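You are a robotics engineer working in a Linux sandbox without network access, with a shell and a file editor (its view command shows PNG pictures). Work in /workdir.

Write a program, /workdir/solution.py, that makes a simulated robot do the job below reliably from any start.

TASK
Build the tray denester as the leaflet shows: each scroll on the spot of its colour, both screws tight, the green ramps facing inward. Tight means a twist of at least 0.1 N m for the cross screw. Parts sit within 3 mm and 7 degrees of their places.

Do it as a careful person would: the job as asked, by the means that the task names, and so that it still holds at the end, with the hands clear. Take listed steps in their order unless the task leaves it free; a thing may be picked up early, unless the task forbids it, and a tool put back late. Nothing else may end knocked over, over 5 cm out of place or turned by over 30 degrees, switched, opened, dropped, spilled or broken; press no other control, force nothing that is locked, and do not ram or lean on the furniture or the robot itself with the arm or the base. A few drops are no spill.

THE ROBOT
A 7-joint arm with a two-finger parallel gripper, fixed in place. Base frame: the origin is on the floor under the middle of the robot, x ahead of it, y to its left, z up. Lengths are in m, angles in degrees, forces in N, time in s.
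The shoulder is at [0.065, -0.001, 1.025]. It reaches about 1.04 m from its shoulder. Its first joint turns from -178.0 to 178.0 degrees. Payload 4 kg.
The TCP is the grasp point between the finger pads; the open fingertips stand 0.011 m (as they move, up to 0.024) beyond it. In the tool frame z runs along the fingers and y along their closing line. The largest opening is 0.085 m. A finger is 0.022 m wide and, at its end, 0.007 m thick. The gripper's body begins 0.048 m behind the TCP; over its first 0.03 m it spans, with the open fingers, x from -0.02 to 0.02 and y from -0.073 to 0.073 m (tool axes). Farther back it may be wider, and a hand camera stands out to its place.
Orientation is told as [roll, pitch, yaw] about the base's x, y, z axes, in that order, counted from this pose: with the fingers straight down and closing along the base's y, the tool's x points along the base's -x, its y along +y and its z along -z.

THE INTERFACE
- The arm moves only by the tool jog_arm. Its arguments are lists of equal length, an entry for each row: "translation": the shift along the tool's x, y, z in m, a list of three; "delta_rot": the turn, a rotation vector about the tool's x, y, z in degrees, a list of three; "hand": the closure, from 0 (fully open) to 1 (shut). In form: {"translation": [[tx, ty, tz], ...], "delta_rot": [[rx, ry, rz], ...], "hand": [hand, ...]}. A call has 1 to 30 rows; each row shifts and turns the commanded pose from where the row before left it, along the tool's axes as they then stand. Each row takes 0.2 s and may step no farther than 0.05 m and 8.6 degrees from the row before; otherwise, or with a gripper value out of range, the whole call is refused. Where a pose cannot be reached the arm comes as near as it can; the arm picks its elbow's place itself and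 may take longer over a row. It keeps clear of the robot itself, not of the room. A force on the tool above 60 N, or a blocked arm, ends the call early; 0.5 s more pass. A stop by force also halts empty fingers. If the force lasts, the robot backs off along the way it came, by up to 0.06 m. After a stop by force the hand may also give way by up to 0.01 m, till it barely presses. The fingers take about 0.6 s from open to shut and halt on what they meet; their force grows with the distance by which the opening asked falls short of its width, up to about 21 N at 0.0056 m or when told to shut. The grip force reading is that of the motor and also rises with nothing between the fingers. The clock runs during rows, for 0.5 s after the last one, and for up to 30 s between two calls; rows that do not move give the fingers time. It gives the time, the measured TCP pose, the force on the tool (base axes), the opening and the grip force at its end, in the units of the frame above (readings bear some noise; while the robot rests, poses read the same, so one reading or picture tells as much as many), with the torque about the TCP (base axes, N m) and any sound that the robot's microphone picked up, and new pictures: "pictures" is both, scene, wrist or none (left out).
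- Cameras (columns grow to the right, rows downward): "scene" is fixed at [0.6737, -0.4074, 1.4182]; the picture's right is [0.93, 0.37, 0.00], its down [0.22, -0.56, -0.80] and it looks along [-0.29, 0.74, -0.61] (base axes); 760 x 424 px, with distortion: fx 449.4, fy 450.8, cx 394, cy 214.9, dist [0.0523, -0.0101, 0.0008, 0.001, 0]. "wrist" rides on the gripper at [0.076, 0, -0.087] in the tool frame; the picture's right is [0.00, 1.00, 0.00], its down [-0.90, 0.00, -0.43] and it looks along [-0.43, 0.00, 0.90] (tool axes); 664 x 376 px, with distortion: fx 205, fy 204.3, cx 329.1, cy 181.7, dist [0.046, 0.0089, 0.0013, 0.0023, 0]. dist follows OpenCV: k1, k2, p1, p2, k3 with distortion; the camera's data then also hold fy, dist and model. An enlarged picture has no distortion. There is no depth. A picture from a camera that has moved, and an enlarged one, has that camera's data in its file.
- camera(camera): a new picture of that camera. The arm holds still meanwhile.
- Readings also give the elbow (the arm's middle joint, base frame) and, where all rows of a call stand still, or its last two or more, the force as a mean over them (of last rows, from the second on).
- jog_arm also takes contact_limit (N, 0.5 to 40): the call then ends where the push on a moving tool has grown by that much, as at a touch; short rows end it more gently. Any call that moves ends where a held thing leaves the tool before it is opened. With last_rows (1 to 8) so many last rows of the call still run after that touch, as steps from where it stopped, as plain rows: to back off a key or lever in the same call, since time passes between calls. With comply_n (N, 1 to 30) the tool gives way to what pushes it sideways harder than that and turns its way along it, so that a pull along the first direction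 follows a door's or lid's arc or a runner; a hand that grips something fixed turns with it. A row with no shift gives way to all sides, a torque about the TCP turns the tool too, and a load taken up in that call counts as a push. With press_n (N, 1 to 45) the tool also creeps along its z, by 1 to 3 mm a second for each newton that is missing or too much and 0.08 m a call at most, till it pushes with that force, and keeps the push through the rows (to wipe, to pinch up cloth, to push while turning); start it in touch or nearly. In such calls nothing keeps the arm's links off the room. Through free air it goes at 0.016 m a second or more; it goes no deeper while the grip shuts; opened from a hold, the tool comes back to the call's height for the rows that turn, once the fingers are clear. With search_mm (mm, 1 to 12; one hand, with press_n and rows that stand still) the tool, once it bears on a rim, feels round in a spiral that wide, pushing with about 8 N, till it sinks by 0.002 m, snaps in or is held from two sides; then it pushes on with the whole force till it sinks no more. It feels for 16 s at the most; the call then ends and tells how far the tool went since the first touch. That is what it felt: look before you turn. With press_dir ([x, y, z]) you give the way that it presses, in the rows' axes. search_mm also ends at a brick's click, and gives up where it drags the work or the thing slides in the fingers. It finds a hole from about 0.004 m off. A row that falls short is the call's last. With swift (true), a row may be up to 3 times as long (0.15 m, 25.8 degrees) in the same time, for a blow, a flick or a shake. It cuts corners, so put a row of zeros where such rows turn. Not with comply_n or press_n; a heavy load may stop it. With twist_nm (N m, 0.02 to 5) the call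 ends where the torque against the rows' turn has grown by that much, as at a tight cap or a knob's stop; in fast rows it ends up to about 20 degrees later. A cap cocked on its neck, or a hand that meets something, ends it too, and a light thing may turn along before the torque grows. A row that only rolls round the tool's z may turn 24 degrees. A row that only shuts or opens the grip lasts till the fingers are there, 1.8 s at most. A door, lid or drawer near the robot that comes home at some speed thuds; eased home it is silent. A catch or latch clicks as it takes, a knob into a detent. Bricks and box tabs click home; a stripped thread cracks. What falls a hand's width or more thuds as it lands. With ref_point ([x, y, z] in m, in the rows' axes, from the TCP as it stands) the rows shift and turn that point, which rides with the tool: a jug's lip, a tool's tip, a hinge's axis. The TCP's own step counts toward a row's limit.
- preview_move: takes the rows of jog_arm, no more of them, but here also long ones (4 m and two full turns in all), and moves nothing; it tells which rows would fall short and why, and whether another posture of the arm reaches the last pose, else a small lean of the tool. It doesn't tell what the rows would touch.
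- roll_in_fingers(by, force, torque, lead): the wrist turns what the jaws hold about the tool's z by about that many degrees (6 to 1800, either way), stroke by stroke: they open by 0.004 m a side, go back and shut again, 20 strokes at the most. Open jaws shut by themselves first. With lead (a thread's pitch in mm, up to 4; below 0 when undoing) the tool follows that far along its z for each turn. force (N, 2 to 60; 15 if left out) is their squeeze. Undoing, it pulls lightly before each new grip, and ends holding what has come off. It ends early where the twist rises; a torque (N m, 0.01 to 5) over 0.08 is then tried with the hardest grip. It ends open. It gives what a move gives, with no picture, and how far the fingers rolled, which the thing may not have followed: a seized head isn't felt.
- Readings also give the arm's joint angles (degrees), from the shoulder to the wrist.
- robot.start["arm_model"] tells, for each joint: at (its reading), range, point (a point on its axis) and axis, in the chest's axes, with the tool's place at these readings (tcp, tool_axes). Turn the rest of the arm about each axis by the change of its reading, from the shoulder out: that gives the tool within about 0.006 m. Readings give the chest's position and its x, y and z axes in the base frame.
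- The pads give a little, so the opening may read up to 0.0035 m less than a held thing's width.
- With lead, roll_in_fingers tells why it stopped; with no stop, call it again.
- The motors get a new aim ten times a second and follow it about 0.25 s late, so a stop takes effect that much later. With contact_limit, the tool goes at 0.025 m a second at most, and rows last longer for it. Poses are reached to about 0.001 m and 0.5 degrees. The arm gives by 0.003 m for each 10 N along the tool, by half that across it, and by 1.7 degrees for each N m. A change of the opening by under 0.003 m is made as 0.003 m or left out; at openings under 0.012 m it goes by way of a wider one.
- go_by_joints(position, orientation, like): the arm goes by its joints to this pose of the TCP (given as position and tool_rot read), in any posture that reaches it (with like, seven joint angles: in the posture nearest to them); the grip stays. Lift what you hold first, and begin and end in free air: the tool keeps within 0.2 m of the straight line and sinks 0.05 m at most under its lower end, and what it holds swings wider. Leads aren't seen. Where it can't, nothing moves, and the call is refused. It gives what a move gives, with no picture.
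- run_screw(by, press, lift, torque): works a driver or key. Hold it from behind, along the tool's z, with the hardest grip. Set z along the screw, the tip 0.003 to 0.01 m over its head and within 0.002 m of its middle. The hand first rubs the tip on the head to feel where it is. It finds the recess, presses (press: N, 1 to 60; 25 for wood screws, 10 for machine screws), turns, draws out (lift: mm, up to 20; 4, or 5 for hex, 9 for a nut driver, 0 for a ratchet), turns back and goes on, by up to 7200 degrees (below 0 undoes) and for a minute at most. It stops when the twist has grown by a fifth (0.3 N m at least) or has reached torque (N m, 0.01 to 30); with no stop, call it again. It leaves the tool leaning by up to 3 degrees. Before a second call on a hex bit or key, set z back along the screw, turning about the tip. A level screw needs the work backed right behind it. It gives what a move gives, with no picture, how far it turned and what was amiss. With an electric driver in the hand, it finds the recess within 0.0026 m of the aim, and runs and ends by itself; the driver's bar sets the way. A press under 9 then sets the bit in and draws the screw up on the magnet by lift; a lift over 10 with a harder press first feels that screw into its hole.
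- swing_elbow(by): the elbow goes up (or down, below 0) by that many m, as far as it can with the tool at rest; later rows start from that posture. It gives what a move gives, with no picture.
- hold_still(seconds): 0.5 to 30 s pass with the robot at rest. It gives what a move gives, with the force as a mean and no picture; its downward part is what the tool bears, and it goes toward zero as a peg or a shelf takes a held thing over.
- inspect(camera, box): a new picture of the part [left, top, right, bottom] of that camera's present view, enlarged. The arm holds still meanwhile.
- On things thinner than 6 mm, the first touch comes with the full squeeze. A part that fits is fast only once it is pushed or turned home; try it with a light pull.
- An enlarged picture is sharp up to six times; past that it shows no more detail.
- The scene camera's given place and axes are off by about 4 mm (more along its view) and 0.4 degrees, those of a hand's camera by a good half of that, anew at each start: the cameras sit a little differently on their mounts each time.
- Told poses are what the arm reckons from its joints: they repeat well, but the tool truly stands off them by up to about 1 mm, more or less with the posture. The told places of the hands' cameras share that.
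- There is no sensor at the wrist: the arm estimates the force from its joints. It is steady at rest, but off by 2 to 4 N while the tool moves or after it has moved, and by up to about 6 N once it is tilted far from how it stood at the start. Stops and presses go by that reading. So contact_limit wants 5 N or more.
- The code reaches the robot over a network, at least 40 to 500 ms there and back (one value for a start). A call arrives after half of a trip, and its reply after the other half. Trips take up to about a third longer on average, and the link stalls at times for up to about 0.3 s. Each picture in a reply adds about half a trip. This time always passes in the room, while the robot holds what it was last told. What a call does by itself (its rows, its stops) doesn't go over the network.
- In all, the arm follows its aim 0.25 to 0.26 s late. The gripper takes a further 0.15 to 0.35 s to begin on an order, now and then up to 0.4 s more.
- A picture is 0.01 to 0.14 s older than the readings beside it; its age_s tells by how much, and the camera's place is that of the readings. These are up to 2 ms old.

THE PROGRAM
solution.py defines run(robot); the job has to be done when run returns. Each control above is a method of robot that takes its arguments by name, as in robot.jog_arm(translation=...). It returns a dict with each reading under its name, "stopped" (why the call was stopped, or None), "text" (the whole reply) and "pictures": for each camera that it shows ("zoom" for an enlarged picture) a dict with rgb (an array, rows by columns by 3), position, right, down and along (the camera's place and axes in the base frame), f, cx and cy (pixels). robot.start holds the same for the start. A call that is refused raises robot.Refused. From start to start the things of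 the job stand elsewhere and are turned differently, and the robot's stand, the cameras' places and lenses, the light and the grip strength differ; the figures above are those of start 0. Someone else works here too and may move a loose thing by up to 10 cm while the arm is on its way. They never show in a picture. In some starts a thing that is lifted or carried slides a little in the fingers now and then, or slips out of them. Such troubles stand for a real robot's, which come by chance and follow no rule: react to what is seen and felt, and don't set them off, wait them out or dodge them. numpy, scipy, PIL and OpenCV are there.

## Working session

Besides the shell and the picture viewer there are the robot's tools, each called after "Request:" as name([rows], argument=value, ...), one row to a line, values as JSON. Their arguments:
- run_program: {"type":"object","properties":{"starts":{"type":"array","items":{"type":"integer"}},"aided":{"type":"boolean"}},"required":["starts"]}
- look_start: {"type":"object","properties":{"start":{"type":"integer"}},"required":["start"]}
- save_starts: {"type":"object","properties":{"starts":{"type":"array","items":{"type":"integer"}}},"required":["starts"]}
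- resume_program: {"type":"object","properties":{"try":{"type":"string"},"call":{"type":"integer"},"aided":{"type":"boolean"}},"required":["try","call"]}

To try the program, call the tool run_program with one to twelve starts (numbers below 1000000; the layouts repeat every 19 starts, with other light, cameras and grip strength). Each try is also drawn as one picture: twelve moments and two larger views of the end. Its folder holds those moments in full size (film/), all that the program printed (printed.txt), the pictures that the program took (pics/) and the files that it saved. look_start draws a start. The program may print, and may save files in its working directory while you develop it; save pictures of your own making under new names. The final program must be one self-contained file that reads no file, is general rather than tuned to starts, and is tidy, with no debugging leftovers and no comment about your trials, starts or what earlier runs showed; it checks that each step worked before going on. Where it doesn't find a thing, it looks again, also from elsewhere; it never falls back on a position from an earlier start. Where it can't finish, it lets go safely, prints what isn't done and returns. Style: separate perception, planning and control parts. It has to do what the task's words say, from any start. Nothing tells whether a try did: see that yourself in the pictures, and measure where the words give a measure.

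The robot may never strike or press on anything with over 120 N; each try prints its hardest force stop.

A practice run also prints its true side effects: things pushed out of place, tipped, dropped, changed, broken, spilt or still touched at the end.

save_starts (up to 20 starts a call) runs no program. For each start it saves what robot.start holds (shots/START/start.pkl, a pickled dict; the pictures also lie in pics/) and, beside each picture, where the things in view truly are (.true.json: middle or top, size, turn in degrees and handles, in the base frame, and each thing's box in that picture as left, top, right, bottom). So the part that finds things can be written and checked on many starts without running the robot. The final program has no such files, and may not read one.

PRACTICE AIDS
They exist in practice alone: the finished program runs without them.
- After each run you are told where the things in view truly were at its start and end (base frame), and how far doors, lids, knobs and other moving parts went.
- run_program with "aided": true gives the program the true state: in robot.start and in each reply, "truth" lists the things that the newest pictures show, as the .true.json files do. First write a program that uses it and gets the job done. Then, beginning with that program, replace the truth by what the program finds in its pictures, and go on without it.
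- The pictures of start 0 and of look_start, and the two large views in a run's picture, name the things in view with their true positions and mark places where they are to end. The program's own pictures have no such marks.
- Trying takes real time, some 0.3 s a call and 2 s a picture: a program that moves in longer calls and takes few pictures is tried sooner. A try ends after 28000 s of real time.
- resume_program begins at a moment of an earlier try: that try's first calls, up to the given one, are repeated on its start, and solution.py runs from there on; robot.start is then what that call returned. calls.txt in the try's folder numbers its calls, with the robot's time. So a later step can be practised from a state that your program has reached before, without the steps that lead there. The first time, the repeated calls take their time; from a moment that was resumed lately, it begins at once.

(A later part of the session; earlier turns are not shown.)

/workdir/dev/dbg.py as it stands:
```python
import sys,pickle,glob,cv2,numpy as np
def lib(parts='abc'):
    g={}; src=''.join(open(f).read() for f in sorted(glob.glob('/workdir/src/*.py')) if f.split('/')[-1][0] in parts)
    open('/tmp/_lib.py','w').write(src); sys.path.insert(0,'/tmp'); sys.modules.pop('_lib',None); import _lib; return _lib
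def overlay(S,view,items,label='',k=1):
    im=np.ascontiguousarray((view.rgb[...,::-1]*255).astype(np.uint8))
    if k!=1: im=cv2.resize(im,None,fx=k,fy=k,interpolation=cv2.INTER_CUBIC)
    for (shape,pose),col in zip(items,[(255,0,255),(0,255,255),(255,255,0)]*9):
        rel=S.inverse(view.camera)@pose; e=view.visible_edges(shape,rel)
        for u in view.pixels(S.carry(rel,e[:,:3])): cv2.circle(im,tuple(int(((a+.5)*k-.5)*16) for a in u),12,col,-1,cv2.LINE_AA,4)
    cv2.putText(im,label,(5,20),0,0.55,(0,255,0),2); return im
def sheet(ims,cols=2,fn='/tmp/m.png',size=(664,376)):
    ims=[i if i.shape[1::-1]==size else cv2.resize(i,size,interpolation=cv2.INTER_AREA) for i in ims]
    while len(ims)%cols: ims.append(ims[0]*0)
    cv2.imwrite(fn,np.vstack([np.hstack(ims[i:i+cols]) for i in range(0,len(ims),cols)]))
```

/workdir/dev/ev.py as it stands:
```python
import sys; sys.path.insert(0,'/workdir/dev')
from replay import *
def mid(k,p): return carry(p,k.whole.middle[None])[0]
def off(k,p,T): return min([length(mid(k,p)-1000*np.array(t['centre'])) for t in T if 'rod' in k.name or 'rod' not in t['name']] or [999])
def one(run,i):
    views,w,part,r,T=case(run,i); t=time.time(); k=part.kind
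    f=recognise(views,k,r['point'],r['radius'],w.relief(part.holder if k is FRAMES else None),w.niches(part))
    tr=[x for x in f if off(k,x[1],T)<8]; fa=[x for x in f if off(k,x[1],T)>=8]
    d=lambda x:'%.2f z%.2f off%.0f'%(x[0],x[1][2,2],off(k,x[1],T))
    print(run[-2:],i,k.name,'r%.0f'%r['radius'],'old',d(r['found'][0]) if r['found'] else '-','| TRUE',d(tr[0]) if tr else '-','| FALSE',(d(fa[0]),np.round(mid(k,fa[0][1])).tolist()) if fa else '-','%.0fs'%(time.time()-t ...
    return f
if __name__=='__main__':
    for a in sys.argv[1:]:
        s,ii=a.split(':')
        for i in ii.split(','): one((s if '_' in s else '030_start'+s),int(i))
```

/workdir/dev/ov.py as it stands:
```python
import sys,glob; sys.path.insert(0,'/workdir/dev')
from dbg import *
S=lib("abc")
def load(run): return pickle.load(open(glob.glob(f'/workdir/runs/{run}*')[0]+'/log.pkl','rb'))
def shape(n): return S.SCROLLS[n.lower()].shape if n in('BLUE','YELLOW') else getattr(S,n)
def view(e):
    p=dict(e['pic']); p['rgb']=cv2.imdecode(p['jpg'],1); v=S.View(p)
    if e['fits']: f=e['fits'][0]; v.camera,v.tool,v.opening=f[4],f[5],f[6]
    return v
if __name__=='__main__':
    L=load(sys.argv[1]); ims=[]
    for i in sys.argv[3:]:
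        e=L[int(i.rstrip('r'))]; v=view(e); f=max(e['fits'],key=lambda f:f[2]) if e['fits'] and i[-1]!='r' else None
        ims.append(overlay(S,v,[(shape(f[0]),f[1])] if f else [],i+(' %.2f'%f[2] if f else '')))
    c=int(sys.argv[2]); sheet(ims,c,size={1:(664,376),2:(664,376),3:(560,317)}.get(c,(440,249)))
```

```bash
cd /workdir; cat dev/pics.py; python dev/pics.py 3 032_start52:82 032_start52:83 032_start52:83r 032_start55:87 032_start55:97 032_start63:79 032_start63:79r 032_start60:88 032_start60:88r
```

```text
"""pics.py COLS run:idx[r] ... -> /tmp/m.png"""
import sys; sys.path.insert(0,'/workdir/dev')
from ov import *
ims=[]; C={}
for a in sys.argv[2:]:
    run,i=a.split(':')
    if '_' not in run: run='031_start'+run
    if run not in C: C[run]=load(run)
    e=C[run][int(i.rstrip('r'))]; v=view(e); f=max(e['fits'][:2],key=lambda f:f[2]) if e['fits'] and i[-1]!='r' else None
    ims.append(overlay(S,v,[(shape(f[0]),f[1])] if f and f[0] else [],a+(' %.2f'%f[2] if f else '')))
    for t in e['truth'] or []:
        if e['fits'] and np.linalg.norm(1000*np.array(t['centre'])-1000*np.array(e['position']))<60: print(a,t['name'],t['centre'],t.get('size'),'tcp',e['position'])
c=int(sys.argv[1]); sheet(ims,c,size={1:(664,376),2:(664,376),3:(560,317)}.get(c,(440,249)))
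```

View /tmp/m.png

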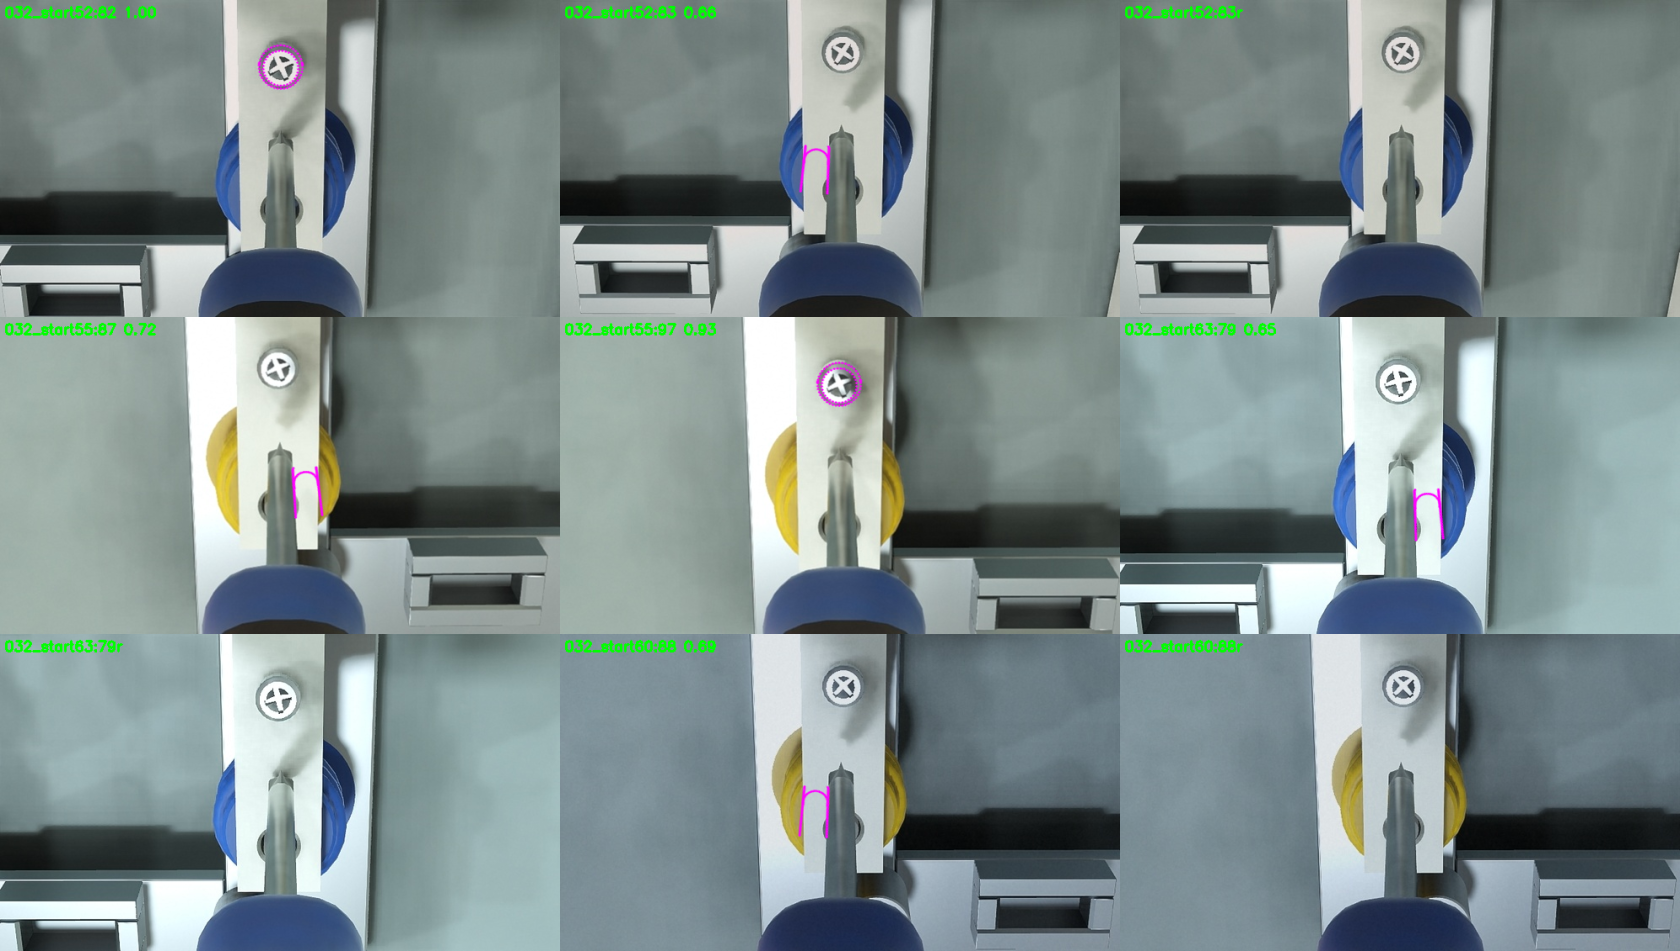

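```bash
cd /workdir; cat dev/ov.py | head -40; grep -h "look_at_tip" runs/031_start*/log.txt runs/030_start*/log.txt | awk '{print $7}' | sort | uniq -c | head -30; grep -n "look_at_tip" runs/031_start48/log.txt | cut -c1-120
```

```text
import sys,glob; sys.path.insert(0,'/workdir/dev')
from dbg import *
S=lib("abc")
def load(run): return pickle.load(open(glob.glob(f'/workdir/runs/{run}*')[0]+'/log.pkl','rb'))
def shape(n): return S.SCROLLS[n.lower()].shape if n in('BLUE','YELLOW') else getattr(S,n)
def view(e):
    p=dict(e['pic']); p['rgb']=cv2.imdecode(p['jpg'],1); v=S.View(p)
    if e['fits']: f=e['fits'][0]; v.camera,v.tool,v.opening=f[4],f[5],f[6]
    return v
if __name__=='__main__':
    L=load(sys.argv[1]); ims=[]
    for i in sys.argv[3:]:
        e=L[int(i.rstrip('r'))]; v=view(e); f=max(e['fits'],key=lambda f:f[2]) if e['fits'] and i[-1]!='r' else None
        ims.append(overlay(S,v,[(shape(f[0]),f[1])] if f else [],i+(' %.2f'%f[2] if f else '')))
    c=int(sys.argv[2]); sheet(ims,c,size={1:(664,376),2:(664,376),3:(560,317)}.get(c,(440,249)))
      1 0.26
      1 0.35
      1 0.36
      1 0.37
      2 0.43
      1 0.64
      2 0.67
      1 0.73
      1 0.76
      1 0.78
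      1 0.81
      3 0.82
      8 0.83
     13 0.84
      4 0.85
      8 0.86
      2 0.87
      4 0.88
     11 0.91
      2 0.92
      5 0.93
     12 0.94
     13 0.95
     14 0.96
     18 0.97
      2 0.98
205:   fit look_at_tip BIT pic 47 sup 0.96 d [0.4, 0.0, -0.0, 0.0, 0.0, 0.0] at [514.6, 361.8, 829.5]
208:   fit look_at_tip BIT pic 48 sup 0.98 d [1.3, 0.0, 0.0, 0.0, 0.0, -0.0] at [515.2, 360.2, 814.9]
232:   fit look_at_tip BIT pic 49 sup 0.88 d [3.2, -0.0, 0.0, -0.0, -0.0, -0.0] at [516.2, 358.0, 830.3]
235:   fit look_at_tip BIT pic 50 sup 0.87 d [-0.2, -0.0, 0.0, 0.0, -0.0, -0.0] at [514.1, 361.4, 814.9]
301:   fit look_at_tip BIT pic 62 sup 0.67 d [9.8, -2.7, -0.0, 0.0, 0.0, 0.0] at [429.3, 262.3, 828.9]
304:   fit look_at_tip BIT pic 63 sup 0.43 d [-2.9, -0.1, -0.0, 0.0, -0.0, 0.0] at [422.7, 272.8, 815.0]
329:   fit look_at_tip BIT pic 64 sup 0.73 d [12.6, -2.8, -0.0, 0.0, -0.0, -0.0] at [429.7, 261.2, 829.7]
333:   fit look_at_tip BIT pic 65 sup 0.64 d [-0.6, 0.2, -0.0, 0.0, -0.0, 0.0] at [423.6, 272.4, 814.9]
431:   fit look_at_tip BIT pic 99 sup 0.67 d [10.1, -1.6, -0.0, 0.0, -0.0, -0.0] at [429.5, 263.5, 828.6]
434:   fit look_at_tip BIT pic 100 sup 0.43 d [-7.9, 1.3, 0.0, -0.0, 0.0, -0.0] at [419.7, 278.1, 815.1]
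459:   fit look_at_tip BIT pic 101 sup 0.36 d [11.4, 1.6, -0.0, -0.0, -0.0, 0.0] at [433.6, 263.8, 829.7]
462:   fit look_at_tip BIT pic 102 sup 0.26 d [12.8, -2.0, -0.0, 0.0, -0.0, -0.0] at [431.9, 260.4, 814.6]
548:   fit look_at_tip BIT pic 103 sup 0.37 d [8.9, 1.4, 0.0, 0.0, 0.0, -0.0] at [430.3, 265.8, 830.4]
551:   fit look_at_tip BIT pic 104 sup 0.35 d [13.1, -0.7, -0.0, 0.0, -0.0, -0.0] at [433.0, 261.7, 814.6]
```

```bash
cd /workdir; awk '/== PART 15/{f=1} f' runs/032_start53/log.txt | cut -c1-210 | head -70
```

```text
== PART 15 driver call 229
230 t566  open_to<find [445.7, 389.1, 893.9] [-0.2, -0.3, 106.5] w44.4 F [-1.5, -2.2, -0.4] j [22, 78, -16, 63, -106]   
231 t571  go<travel [702.9, 238.3, 979.4] [0.0, 5.1, -159.7] w44.4 F [-1.2, -0.2, 1.1] j [2, 31, -2, 88, 0]   
   fit sight DRIVER pic 80 sup 0.83 d [0.4, 4.2, -0.0, 0.0, 0.0, -4.1] at [627.1, 355.1, 746.1]
   fit sight DRIVER pic 80 sup 0.21 d [1.2, -4.8, -0.0, -0.0, -0.0, -9.8] at [855.1, 140.3, 746.1]
   PLAN driver home w32/45 lean10 base-rel [153, 39, -23, -121, -5, -129]
233 t574  open_to<retrieve [702.8, 238.4, 979.4] [0.0, 5.1, -159.8] w44.4 F [-1.3, -0.2, 1.1] j [2, 31, -2, 88, 0]   
234 t578  go<travel [765.3, 235.1, 813.7] [-9.9, 0.0, 139.8] w44.4 F [-0.6, -0.5, 1.5] j [5, 33, -11, 70, -52]   
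235 t579  go<move [766.1, 235.0, 805.3] [-9.9, 0.0, 139.8] w44.4 F [-0.3, -0.9, 1.3] j [5, 33, -11, 69, -52]   
236 t583  feel<grasp [765.5, 234.5, 769.5] [-9.9, 0.0, 139.8] w44.4 F [0.1, -0.5, -0.4] j [5, 35, -11, 65, -52]   
237 t585  open_to<close_on [765.6, 234.4, 769.7] [-9.9, 0.0, 139.8] w32.1 F [0.1, -0.5, -0.3] j [5, 35, -11, 65, -52]   
238 t586  go<move [765.6, 234.3, 777.7] [-9.9, 0.1, 139.8] w32.1 F [0.5, 0.2, -1.6] j [5, 35, -11, 66, -52]   
   held bring driver pic 81 sup 0.70 d [1.3, 0.5, -0.6, -0.0, -0.0, -0.8] at [627.1, 353.3, 754.0]
240 t588  go<bring [765.9, 233.9, 779.8] [-11.9, 0.1, 140.7] w32.1 F [-0.1, -0.2, -1.3] j [4, 39, -12, 62, -50]   
241 t591  feel<set_down [765.6, 233.6, 770.0] [-11.8, 0.1, 140.7] w32.1 F [-0.2, -0.8, -1.0] j [4, 40, -12, 61, -49] STOP stopped in row 6: the force on the tool changed by as much as was asked; the commanded p
242 t592  open_to<release [765.6, 233.7, 770.0] [-11.8, 0.1, 140.7] w40.7 F [0.3, -0.3, -1.2] j [4, 40, -12, 61, -49]   
243 t594  go<move [765.7, 233.3, 825.4] [-11.8, 0.1, 140.7] w40.7 F [-1.2, -1.0, 0.3] j [4, 37, -11, 67, -50]   
244 t595  open_to<search [765.6, 233.5, 825.1] [-11.8, 0.1, 140.7] w85.3 F [-1.2, -0.9, 0.2] j [4, 37, -11, 67, -50]   
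245 t600  go<travel [489.5, 390.4, 957.8] [-3.8, 5.4, -165.1] w85.3 F [-1.3, -0.3, -1.5] j [-4, 72, 1, 64, -28]   
246 t603  go<travel [164.0, 574.8, 982.2] [0.0, 0.0, -100.2] w85.3 F [-0.7, 0.3, -0.1] j [-19, 58, 13, 81, -8]   
   fit sight BOARD pic 82 sup 0.97 d [-0.3, 0.4, -0.0, 0.0, 0.0, 0.1] at [168.4, 600.1, 739.5]
   fit sight BOARD pic 82 sup 0.48 d [-11.4, 2.5, -0.0, 0.0, -0.0, 4.1] at [242.4, 546.0, 739.5]
   fit sight BOARD pic 82 sup 0.09 d [-8.4, -12.1, -0.0, 0.0, -0.0, 5.1] at [66.6, 599.9, 739.5]
248 t610  go<travel [611.8, 146.3, 982.5] [-0.1, -0.2, -165.3] w85.3 F [-1.1, -1.4, 0.6] j [0, 62, 0, 79, 0]   
   fit sight BOARD pic 83 sup 0.99 d [-0.9, -6.8, -0.0, 0.0, -0.0, -0.1] at [637.0, 153.9, 739.5]
250 t616  go<travel [702.7, 227.8, 954.1] [0.2, 0.1, 89.2] w85.3 F [0.5, -1.1, -0.5] j [18, 21, -16, 98, -106]   
252 t621  go<travel [691.4, 282.9, 953.7] [-0.1, 0.2, -155.9] w84.8 F [-1.6, -0.6, 1.0] j [7, 12, -7, 102, 1]   
254 t626  go<travel [658.2, 327.6, 953.9] [-0.2, -0.2, -40.8] w85.3 F [0.1, -1.1, 1.5] j [-3, 21, 2, 97, 109]   
   REC driver pic 84 r140 0.84 [704, 289, 750] ax[0.77, -0.63, 0.05] off5 ; 0.83 [703, 290, 751] ax[0.77, -0.64, 0.06] off4
256 t650  go<travel [680.8, 276.6, 953.7] [-0.3, 0.1, -159.7] w85.3 F [1.0, -0.2, 0.0] j [13, 24, -12, 96, 0]   
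257 t654  go<travel [702.5, 228.9, 953.7] [0.0, -0.1, 89.1] w85.3 F [-0.9, -0.8, 0.9] j [24, 22, -21, 97, -105]   
259 t660  go<travel [692.3, 283.4, 953.9] [0.2, -0.1, -155.8] w85.3 F [-0.4, -0.1, 0.7] j [13, 8, -12, 104, 1]   
261 t665  go<travel [658.3, 328.2, 953.7] [0.1, -0.1, -40.8] w85.3 F [-1.3, -2.1, 1.2] j [2, 22, -2, 96, 111]   
   REC driver pic 87 r62 0.81 [703, 289, 751] ax[0.77, -0.64, 0.06] off4 ; 0.81 [704, 289, 750] ax[0.77, -0.64, 0.05] off5
   PLAN driver home w32/45 lean10 base-rel [152, 37, -25, -121, -5, -128]
263 t682  open_to<retrieve [658.4, 328.1, 953.9] [0.1, -0.1, -40.9] w45.2 F [-1.2, -2.1, 1.2] j [2, 22, -2, 96, 111]   
264 t686  go<travel [720.5, 273.5, 955.0] [-1.4, 5.7, -145.3] w45.2 F [-1.8, 0.4, 1.9] j [10, 17, -12, 94, 15]   
265 t691  go<travel [765.5, 233.9, 813.0] [-9.8, -0.1, 140.5] w45.2 F [-2.0, -1.4, 0.2] j [16, 33, -22, 72, -48]   
266 t692  go<move [765.8, 233.8, 804.2] [-9.9, -0.1, 140.6] w45.2 F [-2.7, -1.5, 0.3] j [16, 33, -22, 71, -48]   
267 t693  go<move [765.7, 234.7, 804.9] [-9.8, -0.1, 140.5] w45.2 F [-2.9, -1.6, 0.4] j [16, 33, -22, 71, -48]   
268 t697  feel<grasp [764.6, 234.6, 769.8] [-9.8, -0.1, 140.5] w45.2 F [-1.8, -1.3, 0.1] j [15, 35, -22, 67, -47]   
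269 t698  open_to<close_on [765.1, 234.5, 770.0] [-10.1, 0.2, 140.1] w32.1 F [-1.3, -0.5, 0.4] j [16, 36, -22, 66, -47]   
270 t700  go<move [765.2, 235.3, 777.4] [-10.0, 0.3, 140.2] w32.1 F [-2.3, -0.8, -0.1] j [16, 36, -22, 66, -48]   
   held bring driver pic 90 sup 0.64 d [1.6, 0.4, -1.2, -0.0, -0.0, -0.9] at [625.7, 352.4, 752.7]
272 t702  go<bring [764.7, 234.0, 781.8] [-11.9, 0.3, 140.2] w32.1 F [-2.0, -0.2, 0.0] j [15, 40, -23, 63, -46]   
273 t704  feel<set_down [764.6, 233.4, 770.2] [-11.9, 0.3, 140.2] w32.1 F [-1.3, 0.5, 1.6] j [14, 41, -23, 62, -46] STOP stopped in row 6: the force on the tool changed by as much as was asked; the commanded po
274 t706  open_to<release [764.6, 233.4, 770.2] [-11.9, 0.3, 140.2] w40.7 F [-1.1, 0.7, 1.4] j [14, 41, -23, 62, -46]   
275 t708  go<move [764.4, 233.5, 825.5] [-11.9, 0.3, 140.2] w40.7 F [-0.9, -0.6, -0.1] j [15, 38, -22, 68, -47]   
276 t710  open_to<search [764.2, 233.3, 825.6] [-12.2, 0.0, 140.2] w85.3 F [-0.9, -0.1, 0.3] j [15, 39, -22, 67, -47]   
277 t714  go<travel [488.3, 389.1, 958.3] [-3.6, 5.7, -165.0] w85.3 F [-0.1, -0.5, -0.2] j [8, 73, -6, 64, -22]   
278 t717  go<travel [163.1, 572.9, 981.6] [0.0, 0.0, -100.2] w85.3 F [-0.6, -0.4, 1.7] j [-9, 59, 6, 80, -3]   
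   fit sight BOARD pic 91 sup 0.95 d [-0.0, 0.4, -0.0, 0.0, 0.0, 0.0] at [168.6, 600.0, 739.5]
   fit sight BOARD pic 91 sup 0.48 d [-11.6, 2.4, -0.0, 0.0, -0.0, 4.0] at [242.1, 546.0, 739.5]
   fit sight BOARD pic 91 sup 0.06 d [4.8, -11.7, 0.0, -0.0, 0.0, 5.6] at [77.2, 608.0, 739.5]
280 t724  go<travel [612.5, 148.1, 981.9] [-0.2, 0.1, -165.0] w85.3 F [-1.2, -0.2, -0.6] j [9, 62, -6, 78, 4]   
   fit sight BOARD pic 92 sup 0.98 d [-0.5, -7.0, -0.0, 0.0, 0.0, -0.2] at [637.1, 153.3, 739.5]
282 t730  go<travel [702.8, 229.7, 954.2] [0.0, -0.3, 89.3] w85.3 F [-1.1, 0.1, -0.4] j [28, 22, -25, 98, -104]   
284 t735  go<travel [691.9, 285.3, 953.3] [-0.3, 0.1, -155.6] w85.3 F [-0.9, -1.6, 1.1] j [17, 10, -16, 103, 2]   
286 t740  go<travel [657.8, 329.2, 953.4] [0.2, 0.1, -40.9] w85.3 F [-0.4, -1.6, 0.0] j [11, 22, -9, 96, 112]   
   REC driver pic 93 r140 0.83 [704, 288, 751] ax[0.77, -0.64, 0.06] off4 ; 0.81 [703, 288, 752] ax[0.77, -0.64, 0.05] off3
288 t765  go<travel [681.5, 276.4, 953.0] [-0.2, 0.1, -159.6] w85.3 F [-1.8, -2.0, -0.2] j [21, 24, -19, 96, 1]   
289 t770  go<travel [702.7, 228.7, 953.6] [0.0, -0.1, 89.1] w85.3 F [-1.2, -0.4, 0.1] j [34, 22, -30, 98, -103]   
291 t775  go<travel [692.1, 283.3, 953.7] [0.1, 0.0, -155.8] w85.3 F [0.0, 0.0, -0.1] j [23, 10, -21, 103, 2]   
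293 t780  go<travel [658.6, 327.5, 953.5] [0.3, 0.0, -40.9] w85.3 F [-1.0, -2.4, 0.9] j [15, 22, -13, 96, 113]   
   REC driver pic 96 r62 0.83 [703, 288, 751] ax[0.77, -0.64, 0.06] off4 ; 0.81 [704, 288, 751] ax[0.77, -0.64, 0.06] off4
   PLAN driver home w32/45 lean10 base-rel [153, 37, -24, -121, -5, -128]
295 t800  open_to<retrieve [658.6, 327.5, 953.6] [0.3, 0.0, -40.9] w45.2 F [-1.0, -2.4, 0.9] j [15, 22, -13, 96, 113]   
296 t804  go<travel [721.1, 272.7, 955.6] [-1.6, 5.7, -145.3] w45.2 F [0.0, -1.7, 0.9] j [21, 17, -22, 94, 16]   
297 t808  go<travel [764.9, 234.0, 812.8] [-9.8, 0.1, 140.3] w45.2 F [-0.2, -1.4, 0.5] j [25, 34, -31, 72, -46]   
298 t809  go<move [765.5, 234.1, 804.6] [-9.9, 0.2, 140.3] w45.2 F [0.3, -3.1, 0.1] j [25, 34, -31, 71, -45]   
```

```bash
cd /workdir; awk '/== PART 15/{f=1} f' runs/032_start58/log.txt | grep -v "Tz" | cut -c1-200 | sed -e 's/ j \[.*\]  */ /' | head -120
```

```text
== PART 15 driver call 221
222 t619  open_to<find [591.8, 59.2, 896.8] [0.1, -0.7, -10.1] w44.8 F [0.0, -1.3, 0.8] 
223 t626  go<travel [664.1, -301.0, 979.6] [0.2, 4.8, 153.5] w44.8 F [0.0, -0.5, 1.1] 
   fit sight DRIVER pic 74 sup 0.79 d [1.5, 4.0, -0.0, -0.0, 0.0, -4.1] at [775.8, -181.7, 746.7]
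   fit sight DRIVER pic 74 sup 0.25 d [14.9, -6.2, -0.0, 0.0, 0.0, -5.5] at [623.6, -472.8, 746.7]
225 t628  open_to<pick [664.2, -300.8, 979.6] [0.2, 4.8, 153.5] w44.8 F [0.2, -0.6, 0.9] 
226 t634  go<travel [705.0, -320.4, 837.1] [-2.8, 0.0, 63.2] w44.8 F [0.2, -2.4, -0.5] 
   fit look_at DRIVER pic 75 sup 0.64 d [-1.3, 1.0, -0.2, 0.0, 0.1, -0.1] at [774.4, -182.2, 746.2]
228 t636  go<move [703.4, -321.3, 803.6] [-2.9, 0.0, 63.3] w44.8 F [0.4, -0.7, 1.1] 
229 t640  feel<grasp [704.2, -321.5, 766.8] [-2.8, 0.0, 63.2] w44.8 F [0.1, -0.5, 1.7] 
230 t642  open_to<close_on [704.3, -321.6, 766.9] [-2.9, 0.1, 63.2] w33.2 F [0.3, -0.7, 1.1] 
231 t644  go<move [703.8, -321.3, 775.0] [-2.8, 0.1, 63.2] w32.7 F [0.5, -1.3, 0.0] 
   held bring driver pic 76 sup 0.66 d [0.5, -0.8, -0.7, -0.0, 0.0, 0.1] at [774.6, -182.9, 755.1]
233 t651  go<bring [695.7, -162.1, 780.0] [-22.6, -9.4, 154.7] w32.7 F [1.2, -1.9, 1.5] 
234 t657  go<bring [697.1, 32.6, 914.2] [-30.3, 40.2, -132.8] w32.7 F [2.9, -1.9, -0.2] 
   held bring driver pic 77 sup 0.73 d [0.4, -0.7, -0.7, -0.0, 0.0, 0.2] at [616.6, -39.9, 800.7]
236 t662  go<bring [654.9, 78.3, 969.8] [-0.6, 57.7, -90.6] w32.7 F [2.4, -2.0, -0.3] 
237 t665 swing_elbow lift_elbow<bring<swing_driver [655.0, 78.1, 969.4] [0.1, 57.5, -90.1] w32.7 F [2.2, -0.9, 0.3] 
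238 t666  go<swing [655.0, 78.1, 969.1] [0.0, 57.5, -90.1] w32.7 F [2.1, -1.1, 0.4] 
239 t668  go<move [654.8, 78.3, 914.2] [0.0, 57.6, -90.2] w32.7 F [2.3, -2.6, -0.1] 
240 t670  go<move [654.6, 58.6, 915.1] [0.0, 58.0, -90.2] w32.7 F [2.2, -0.2, -0.1] 
241 t676  swing_driver<use_driver [654.6, 6.5, 938.2] [0.3, -0.2, -89.9] w31.6 F [-0.6, -1.1, -0.7] 
242 t678  go<move [654.5, 7.0, 1000.7] [0.2, -0.1, -89.9] w31.6 F [0.2, -1.4, -0.6] 
243 t680  go<swing [718.0, 41.7, 995.8] [0.0, -0.1, -89.9] w31.6 F [-0.2, -0.7, -0.3] 
   fit look_at_tip BIT pic 78 sup 0.57 d [3.6, -7.2, -0.0, 0.0, -0.0, 0.0] at [712.1, 37.7, 828.8]
245 t682  go<move [717.8, 41.8, 994.1] [0.0, -0.1, -89.9] w31.6 F [0.5, -1.1, 0.5] 
246 t685  feel<gauge [718.1, 41.1, 986.5] [-0.1, 0.1, -90.2] w31.6 F [1.1, -0.6, 1.9] STOP stopped in row 6: the force on the tool changed by as much as was asked; the commande
   fit look_at_tip BIT pic 79 sup 0.66 d [4.5, -7.2, -0.0, 0.0, -0.0, 0.0] at [711.9, 36.7, 815.1]
>> The driver: it sits askew in the fingers.
249 t688  go<move [718.3, 41.5, 993.4] [-0.1, 0.1, -90.2] w31.6 F [0.6, -0.4, 0.7] 
250 t690  go<swing [654.7, 104.5, 992.7] [-0.1, 0.1, -90.2] w31.6 F [0.8, -0.5, -0.1] 
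251 t693  go<move [654.6, 104.5, 937.9] [-0.1, 0.1, -90.2] w31.6 F [-0.6, -1.5, 0.2] 
252 t694  go<move [654.5, 124.3, 938.1] [-0.1, 0.1, -90.2] w31.6 F [1.1, -0.7, 0.1] 
253 t700  swing_driver<use_driver [654.9, 172.4, 914.4] [0.3, 57.9, -90.1] w31.6 F [1.7, -1.2, 0.8] 
254 t702  go<move [654.3, 173.0, 976.3] [0.3, 57.7, -90.0] w31.6 F [2.7, -1.5, 0.1] 
   held bring driver pic 80 sup 0.36 d [-2.0, -0.9, -1.2, -0.0, -0.0, 0.4] at [653.7, 107.6, 833.2]
>> The driver: it has shifted in the fingers.
257 t707  go<move [654.1, 172.7, 983.2] [0.3, 57.8, -90.0] w31.6 F [1.9, -1.1, 0.5] 
258 t712  go<bring [691.1, 54.8, 965.2] [0.2, 57.7, -90.1] w31.6 F [1.7, -1.7, -0.2] 
259 t718  go<bring [711.1, -136.8, 813.7] [-35.1, 10.1, -167.7] w31.6 F [1.4, -1.2, -0.3] 
260 t725  go<bring [697.1, -334.1, 788.9] [-2.8, 0.4, 63.4] w31.6 F [0.2, -1.6, 0.2] 
261 t728  feel<set_down [697.1, -334.4, 767.2] [-2.9, -0.1, 63.3] w31.6 F [-0.1, -1.2, 1.4] STOP stopped in row 11: the force on the tool changed by as much as was asked; the 
262 t730  open_to<release [697.2, -334.4, 767.2] [-2.9, -0.1, 63.3] w40.8 F [0.3, -1.1, 1.4] 
263 t732  go<move [697.1, -334.8, 822.7] [-2.8, -0.1, 63.3] w40.8 F [0.7, -1.2, 0.4] 
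   fit look_at DRIVER pic 81 sup 0.33 d [-5.5, 2.8, -0.2, -0.0, -0.0, -1.0] at [771.8, -187.2, 746.1]
265 t734  open_to<search [697.9, -334.4, 822.7] [-2.7, 0.3, 63.3] w85.3 F [-0.1, -0.8, 0.2] 
266 t739  go<travel [610.7, -0.6, 954.5] [-0.5, 1.6, 135.9] w85.3 F [0.5, -0.5, 0.4] 
267 t743  go<travel [510.0, 388.9, 983.4] [0.1, 0.0, -139.3] w85.3 F [-0.9, -0.7, 1.7] 
   fit sight BOARD pic 82 sup 0.95 d [-0.5, 0.2, -0.0, 0.0, 0.0, -0.1] at [527.9, 405.0, 740.1]
   fit sight BOARD pic 82 sup 0.13 d [7.5, -3.9, -0.0, 0.0, 0.0, 4.9] at [480.0, 485.8, 740.1]
   fit sight BOARD pic 82 sup 0.51 d [-13.3, -3.4, -0.0, 0.0, -0.0, 3.9] at [533.5, 315.8, 740.1]
269 t751  go<travel [539.8, -280.0, 983.4] [-0.1, 0.0, 149.7] w85.3 F [0.0, 0.2, 1.8] 
   fit sight BOARD pic 83 sup 0.93 d [-0.0, -3.2, -0.0, 0.0, -0.0, 0.1] at [561.5, -292.3, 740.1]
271 t757  go<travel [679.7, -310.8, 955.3] [-0.2, 0.1, 42.9] w85.3 F [-1.3, -1.3, 1.9] 
272 t759 swing_elbow lift_elbow<travel<stand_back [679.7, -311.0, 955.3] [-0.2, 0.1, 42.9] w85.3 F [-1.0, -0.7, 2.1] 
274 t765  go<travel [701.9, -261.3, 954.9] [0.3, 0.1, 157.8] w85.3 F [0.7, -2.1, 0.1] 
276 t770  go<travel [720.1, -210.8, 954.6] [0.0, 0.1, -87.1] w85.3 F [0.4, 0.2, 1.1] 
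   REC driver pic 84 r140 0.81 [721, -285, 750] ax[-0.47, -0.88, 0.05] off5 ; 0.81 [721, -284, 752] ax[-0.46, -0.89, 0.03] off3
278 t796  go<travel [696.2, -268.7, 955.3] [0.1, 0.0, 153.3] w85.3 F [-0.2, 0.0, -0.3] 
279 t800  go<travel [672.8, -323.1, 954.9] [0.0, 0.0, 41.5] w85.3 F [0.6, -0.8, 0.6] 
280 t801 swing_elbow lift_elbow<travel<stand_back [672.9, -323.0, 955.1] [-0.1, -0.1, 41.6] w85.3 F [0.5, -0.9, 0.6] 
282 t807  go<travel [697.0, -273.9, 955.0] [0.2, -0.1, 156.5] w85.3 F [1.1, -0.8, 1.1] 
284 t813  go<travel [716.6, -223.6, 954.3] [-0.1, 0.2, -88.4] w85.3 F [2.1, -0.5, 1.1] 
   REC driver pic 87 r62 0.82 [721, -285, 751] ax[-0.47, -0.88, 0.05] off4 ; 0.82 [721, -285, 751] ax[-0.47, -0.88, 0.07] off4
286 t832  open_to<pick [716.6, -223.7, 954.5] [-0.1, 0.2, -88.4] w45.1 F [2.0, -0.6, 1.1] 
287 t836  go<travel [694.9, -278.8, 954.8] [-0.4, 0.1, 159.4] w45.1 F [1.3, 0.3, 0.1] 
288 t842  go<travel [695.7, -333.7, 834.0] [-0.2, -0.6, 62.2] w45.1 F [1.8, -0.2, -0.2] 
289 t844 swing_elbow lift_elbow<travel<pick [695.7, -333.7, 833.9] [-0.1, -0.6, 62.2] w45.1 F [1.1, -0.5, 0.3] 
   fit look_at DRIVER pic 90 sup 0.53 d [0.4, 0.2, -0.0, -0.0, 0.1, -0.0] at [768.4, -194.7, 745.4]
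291 t847  go<move [695.8, -332.9, 800.0] [-0.2, -0.6, 62.2] w45.1 F [0.1, -0.6, 0.6] 
292 t850  feel<grasp [695.8, -333.1, 763.2] [-0.2, -0.7, 62.2] w45.1 F [0.6, -0.3, 0.1] 
293 t852  open_to<close_on [695.5, -333.2, 763.7] [-0.1, -0.6, 62.2] w33.2 F [0.7, -1.6, 2.0] 
294 t854  go<move [695.4, -333.1, 771.3] [-0.1, -0.6, 62.2] w33.2 F [-0.6, -1.1, -0.6] 
   held bring driver pic 91 sup 0.49 d [0.3, 0.2, -1.1, 0.0, -0.0, 0.6] at [769.5, -195.5, 754.2]
296 t861  go<bring [707.6, -183.7, 779.8] [-19.2, -13.2, 146.4] w33.2 F [0.8, -1.3, -0.2] 
297 t866  go<bring [678.3, -56.3, 837.7] [-36.2, 15.1, -161.9] w0.0 F [2.0, -0.4, -0.7] STOP stopped in row 18: the force on the tool passed its limit at 60 N (the readings are 
>> The driver: it has slipped from the fingers.
299 t870  go<move [678.1, -57.0, 878.0] [-36.1, 15.1, -162.0] w0.0 F [0.9, -1.8, 0.6] 
300 t872  open_to<search [678.1, -57.1, 878.0] [-36.2, 15.1, -162.0] w85.3 F [1.0, -1.5, 0.7] 
301 t877  go<travel [510.2, 388.3, 982.7] [0.1, 0.0, -139.2] w85.3 F [1.3, -0.1, 0.1] 
   fit sight BOARD pic 92 sup 0.96 d [0.1, 0.3, -0.0, 0.0, 0.0, -0.1] at [528.1, 404.4, 740.1]
   fit sight BOARD pic 92 sup 0.10 d [-8.5, -9.2, 0.0, 0.0, -0.0, 3.5] at [463.3, 484.6, 740.1]
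   fit sight BOARD pic 92 sup 0.50 d [-13.3, -3.2, -0.0, 0.0, -0.0, 4.0] at [533.7, 315.8, 740.1]
303 t885  go<travel [539.1, -279.9, 983.3] [0.1, -0.1, 149.8] w85.3 F [0.3, -1.0, 0.9] 
   fit sight BOARD pic 93 sup 0.93 d [-0.4, -3.3, -0.0, 0.0, -0.0, 0.1] at [561.4, -291.9, 740.1]
305 t891  go<travel [595.8, -116.8, 954.3] [-0.1, 0.0, 58.1] w85.3 F [0.4, -1.0, 1.1] 
306 t894 swing_elbow lift_elbow<travel<stand_back [596.1, -117.0, 955.1] [-0.1, -0.1, 58.2] w85.3 F [-0.4, -1.4, 0.1] 
308 t900  go<travel [686.7, -72.7, 954.5] [0.2, 0.2, 173.4] w85.3 F [1.0, -1.2, 0.3] 
310 t906  go<travel [608.8, -8.8, 955.2] [0.0, -0.3, -71.8] w85.3 F [0.3, -1.0, 0.5] 
   REC driver pic 94 r140 0.78 [632, -156, 753] ax[0.89, -0.45, 0.06] off4 ; 0.76 [631, -156, 754] ax[0.89, -0.45, 0.07] off3
312 t934  go<travel [600.8, -105.4, 954.5] [-0.3, 0.1, 168.8] w85.3 F [0.3, -0.2, 0.7] 
313 t938  go<travel [591.8, -202.6, 954.1] [-0.2, -0.2, 49.5] w85.3 F [0.6, -0.8, 0.6] 
315 t944  go<travel [689.3, -172.1, 955.1] [0.0, 0.0, 164.8] w85.3 F [-0.6, -1.7, 0.3] 
317 t950  go<travel [621.5, -97.4, 954.8] [0.3, 0.1, -80.5] w85.3 F [0.1, -1.4, 1.2] 
   REC driver pic 97 r62 0.80 [631, -156, 753] ax[0.89, -0.45, 0.08] off4 ; 0.80 [632, -156, 753] ax[0.89, -0.45, 0.07] off4
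319 t970  open_to<pick [621.6, -97.4, 954.7] [0.3, 0.1, -80.5] w45.1 F [0.0, -1.3, 1.1] 
320 t976  go<travel [679.8, -180.9, 837.5] [0.1, 0.8, 153.3] w45.1 F [1.1, -0.7, 1.3] 
   fit look_at DRIVER pic 100 sup 0.63 d [-0.8, -0.5, 0.4, 0.0, -0.2, -0.3] at [542.1, -109.4, 746.2]
322 t978  go<move [680.8, -180.9, 804.0] [0.1, 0.8, 152.8] w45.1 F [1.2, -1.6, 0.9] 
323 t982  feel<grasp [681.6, -181.2, 767.5] [0.1, 0.8, 152.8] w45.1 F [0.4, -0.1, 0.8] 
324 t984  open_to<close_on [681.6, -181.3, 767.9] [0.2, 0.8, 152.7] w33.5 F [0.9, -0.2, 0.7] 
325 t985  go<move [681.6, -181.7, 776.5] [0.2, 1.0, 152.7] w33.5 F [0.0, -0.7, -1.0] 
   held bring driver pic 101 sup 0.59 d [0.3, -0.2, -0.4, -0.0, -0.0, -0.4] at [542.0, -110.8, 754.6]
327 t992  go<bring [718.5, -54.3, 867.9] [-24.5, 37.2, -127.3] w33.5 F [1.1, -0.4, -0.1] 
   held bring driver pic 102 sup 0.60 d [0.2, -0.3, -0.2, -0.0, -0.0, -0.4] at [643.5, -140.8, 758.7]
329 t997  go<bring [723.7, 23.1, 945.1] [-0.1, 57.8, -90.0] w33.5 F [3.2, -1.1, -0.2] 
   held bring driver pic 103 sup 0.58 d [0.1, -0.4, 0.1, -0.0, 0.0, -0.2] at [723.8, -44.0, 801.7]
331 t1003  go<bring [655.4, 79.1, 969.8] [0.1, 57.7, -90.0] w33.5 F [1.7, -1.3, 0.1] 
332 t1005 swing_elbow lift_elbow<bring<swing_driver [655.6, 79.1, 969.9] [0.1, 57.8, -90.0] w33.5 F [3.5, -0.8, 0.8] 
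333 t1006  go<swing [655.6, 79.0, 969.6] [0.1, 57.8, -90.0] w33.5 F [3.6, -0.7, 0.7] 
334 t1009  go<move [655.6, 79.9, 915.1] [0.1, 57.9, -90.0] w33.5 F [2.8, -0.9, 0.0] 
335 t1011  go<move [655.3, 60.0, 915.6] [0.1, 58.2, -90.0] w33.5 F [2.6, 0.6, 0.6] 
336 t1017  swing_driver<use_driver [654.9, 7.1, 938.7] [0.0, -0.4, -90.1] w29.7 F [0.2, -0.8, -0.6] 
337 t1019  go<move [655.2, 7.5, 1001.2] [0.0, -0.3, -90.0] w29.7 F [0.1, -0.9, -1.0] 
338 t1020  go<swing [719.3, 41.5, 996.8] [0.0, -0.2, -90.1] w29.7 F [-0.6, -0.4, -1.5] 
   fit look_at_tip BIT pic 104 sup 0.90 d [3.9, 0.3, -0.0, -0.0, -0.0, 0.0] at [719.7, 36.8, 829.4]
340 t1023  go<move [719.5, 44.7, 995.0] [0.1, 0.6, -90.1] w29.7 F [-0.2, -1.1, 0.8] 
341 t1025  feel<gauge [718.5, 44.6, 986.7] [0.1, 0.6, -90.1] w29.7 F [1.3, -0.9, -0.1] STOP stopped in row 7: the force on the tool changed by as much as was asked; the command
   fit look_at_tip BIT pic 105 sup 0.66 d [6.9, -6.3, -0.0, 0.0, -0.0, -0.0] at [712.8, 35.5, 815.0]
>> The driver: it sits askew in the fingers.
```

```bash
cd /workdir; cat dev/dbg.py | head -30; cat /tmp/t2.py; grep -n "^297 " runs/032_start58/log.txt; grep -n -B1 -A3 "^297\b" runs/032_start58/calls.txt | cut -c1-600; ls runs/032_start58 runs/032_start58/film
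```

```text
import sys,pickle,glob,cv2,numpy as np
def lib(parts='abc'):
    g={}; src=''.join(open(f).read() for f in sorted(glob.glob('/workdir/src/*.py')) if f.split('/')[-1][0] in parts)
    open('/tmp/_lib.py','w').write(src); sys.path.insert(0,'/tmp'); sys.modules.pop('_lib',None); import _lib; return _lib
def overlay(S,view,items,label='',k=1):
    im=np.ascontiguousarray((view.rgb[...,::-1]*255).astype(np.uint8))
    if k!=1: im=cv2.resize(im,None,fx=k,fy=k,interpolation=cv2.INTER_CUBIC)
    for (shape,pose),col in zip(items,[(255,0,255),(0,255,255),(255,255,0)]*9):
        rel=S.inverse(view.camera)@pose; e=view.visible_edges(shape,rel)
        for u in view.pixels(S.carry(rel,e[:,:3])): cv2.circle(im,tuple(int(((a+.5)*k-.5)*16) for a in u),12,col,-1,cv2.LINE_AA,4)
    cv2.putText(im,label,(5,20),0,0.55,(0,255,0),2); return im
def sheet(ims,cols=2,fn='/tmp/m.png',size=(664,376)):
    ims=[i if i.shape[1::-1]==size else cv2.resize(i,size,interpolation=cv2.INTER_AREA) for i in ims]
    while len(ims)%cols: ims.append(ims[0]*0)
    cv2.imwrite(fn,np.vstack([np.hstack(ims[i:i+cols]) for i in range(0,len(ims),cols)]))
import sys; sys.path.insert(0,'/workdir/dev')
from ev import *
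ims=[]
for a in sys.argv[1:]:
    run,i=a.split(':'); i=int(i); f=one(run,i); views,w,part,r,T=case(run,i)
    if not f: continue
    ims+=show(run,i,[f[0][1]]); t=time.time()
    pl=Planner(w,part); pose=part.kind.astray.righted(f[0][1]); g,laid=pl.retrieval(part,pose)
    print('   plan',None if g is None else ('lean %.0f w%.0f lay %s free %d'%(angle_between(g.tool[:3,2],-UP),g.width,laid is not None,len(pl.freeing(part,g))),'headroom %.0f'%pl.relief.headroom(carry(pose,part.kind.whole.surface))),'%.0fs'%(time.time()-t))
sheet(ims,3,size=(560,317))
313:297 t866  go<bring [678.3, -56.3, 837.7] [-36.2, 15.1, -161.9] w0.0 F [2.0, -0.4, -0.7] j [5, 51, -40, 84, 57] STOP stopped in row 18: the force on the tool passed its limit at 60 N (the readings are from after the stop); the   
296-296 861.1 s jog_arm
297:297 865.5 s jog_arm
298-298 867.1 s hold_still
299-299 869.5 s jog_arm
300-300 871.6 s jog_arm
runs/032_start58:
calls.txt
film
film.png
log.pkl
log.txt
pics
printed.txt
solution.py

runs/032_start58/film:
00_0s.png
01_30s.png
02_71s.png
03_111s.png
04_183s.png
05_260s.png
06_416s.png
07_687s.png
08_850s.png
09_1003s.png
10_1262s.png
11_1406s.png
```

```bash
cd /workdir; cat dev/ev.py | head -50; cat dev/replay.py | head -60; tail -1 runs/032_start58/log.txt;  tail -1 runs/032_start53/log.txt
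```

```text
import sys; sys.path.insert(0,'/workdir/dev')
from replay import *
def mid(k,p): return carry(p,k.whole.middle[None])[0]
def off(k,p,T): return min([length(mid(k,p)-1000*np.array(t['centre'])) for t in T if 'rod' in k.name or 'rod' not in t['name']] or [999])
def one(run,i):
    views,w,part,r,T=case(run,i); t=time.time(); k=part.kind
    f=recognise(views,k,r['point'],r['radius'],w.relief(part.holder if k is FRAMES else None),w.niches(part))
    tr=[x for x in f if off(k,x[1],T)<8]; fa=[x for x in f if off(k,x[1],T)>=8]
    d=lambda x:'%.2f z%.2f off%.0f'%(x[0],x[1][2,2],off(k,x[1],T))
    print(run[-2:],i,k.name,'r%.0f'%r['radius'],'old',d(r['found'][0]) if r['found'] else '-','| TRUE',d(tr[0]) if tr else '-','| FALSE',(d(fa[0]),np.round(mid(k,fa[0][1])).tolist()) if fa else '-','%.0fs'%(time.time()-t),flush=True)
    return f
if __name__=='__main__':
    for a in sys.argv[1:]:
        s,ii=a.split(':')
        for i in ii.split(','): one((s if '_' in s else '030_start'+s),int(i))
import sys,glob,time,pickle,cv2,numpy as np; sys.path.insert(0,'/workdir/dev')
from dbg import lib,overlay,sheet
S=lib('abcd')
from _lib import *
_L={}
def load(run):
    if run not in _L: _L.clear(); _L[run]=pickle.load(open(f'/workdir/runs/{run}/log.pkl','rb'))
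    return _L[run]
def case(run,i):
    """i: index of the first of three pictures"""
    L=load(run); r=L[i+2]['rec']; views=[]
    for e,(cam,tool,op) in zip(L[i:i+3],r['views']):
        p=dict(e['pic']); p['rgb']=cv2.imdecode(p['jpg'],1); v=View(p); v.camera,v.tool,v.opening=cam,tool,op; views.append(v)
    w=Workplace(); w.base,w.leaflet,hp,ps=r['state']
    for h,p in zip(w.holders,hp): h.pose=p
    for p,(rest,placed,near) in zip(w.parts+[w.driver],ps): p.rest,p.placed,p.last_near=rest,placed,near
    part=[p for p in w.parts+[w.driver] if p.kind.name==r['kind'] and p.last_near is not None][0]
    key=r['kind'].split()[-1]; T={}
    for e in L[i:i+3]:
        for t in e['truth'] or []:
            if key in t['name'] and (key!='scroll' or r['kind'] in t['name']): T[tuple(t['centre'])]=t
    known=[carry(w.pose_of(p),p.kind.whole.middle[None])[0] for p in w.parts if p.kind is part.kind and p is not part and (p.placed or p.at_rest)]
    T=[t for c,t in T.items() if all(length(1000*np.array(c)-k)>12 for k in known)]
    return views,w,part,r,T
def cases(run):
    return [i-2 for i,e in enumerate(load(run)) if 'rec' in e]
def runs(): return sorted(p.split('/')[-1] for p in glob.glob('/workdir/runs/03[0-9]_*'))
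def show(run,i,poses,fn='/tmp/m.png'):
    views,w,part,r,T=case(run,i)
    return [overlay(S,v,[(part.kind.astray.likenesses[-1],p) for p in poses],f'{run[-2:]} {i+k}') for k,v in enumerate(views)]
if __name__=='__main__':
    import collections
    for run in runs():
        c=collections.Counter()
        for i in cases(run):
            r=load(run)[i+2]['rec']; c[r['kind'].split()[-1]]+=1
        print(run,dict(c))
base [654.966, 59.722, 770.1, 0.001, 0.001, -90.152] mount [78.412, -1.005, -92.465, -20.048, -19.633, 88.408]
base [490.793, 434.925, 769.499, -0.0, 0.001, -44.799] mount [75.254, 1.432, -87.635, -19.94, -19.892, 88.342]
```

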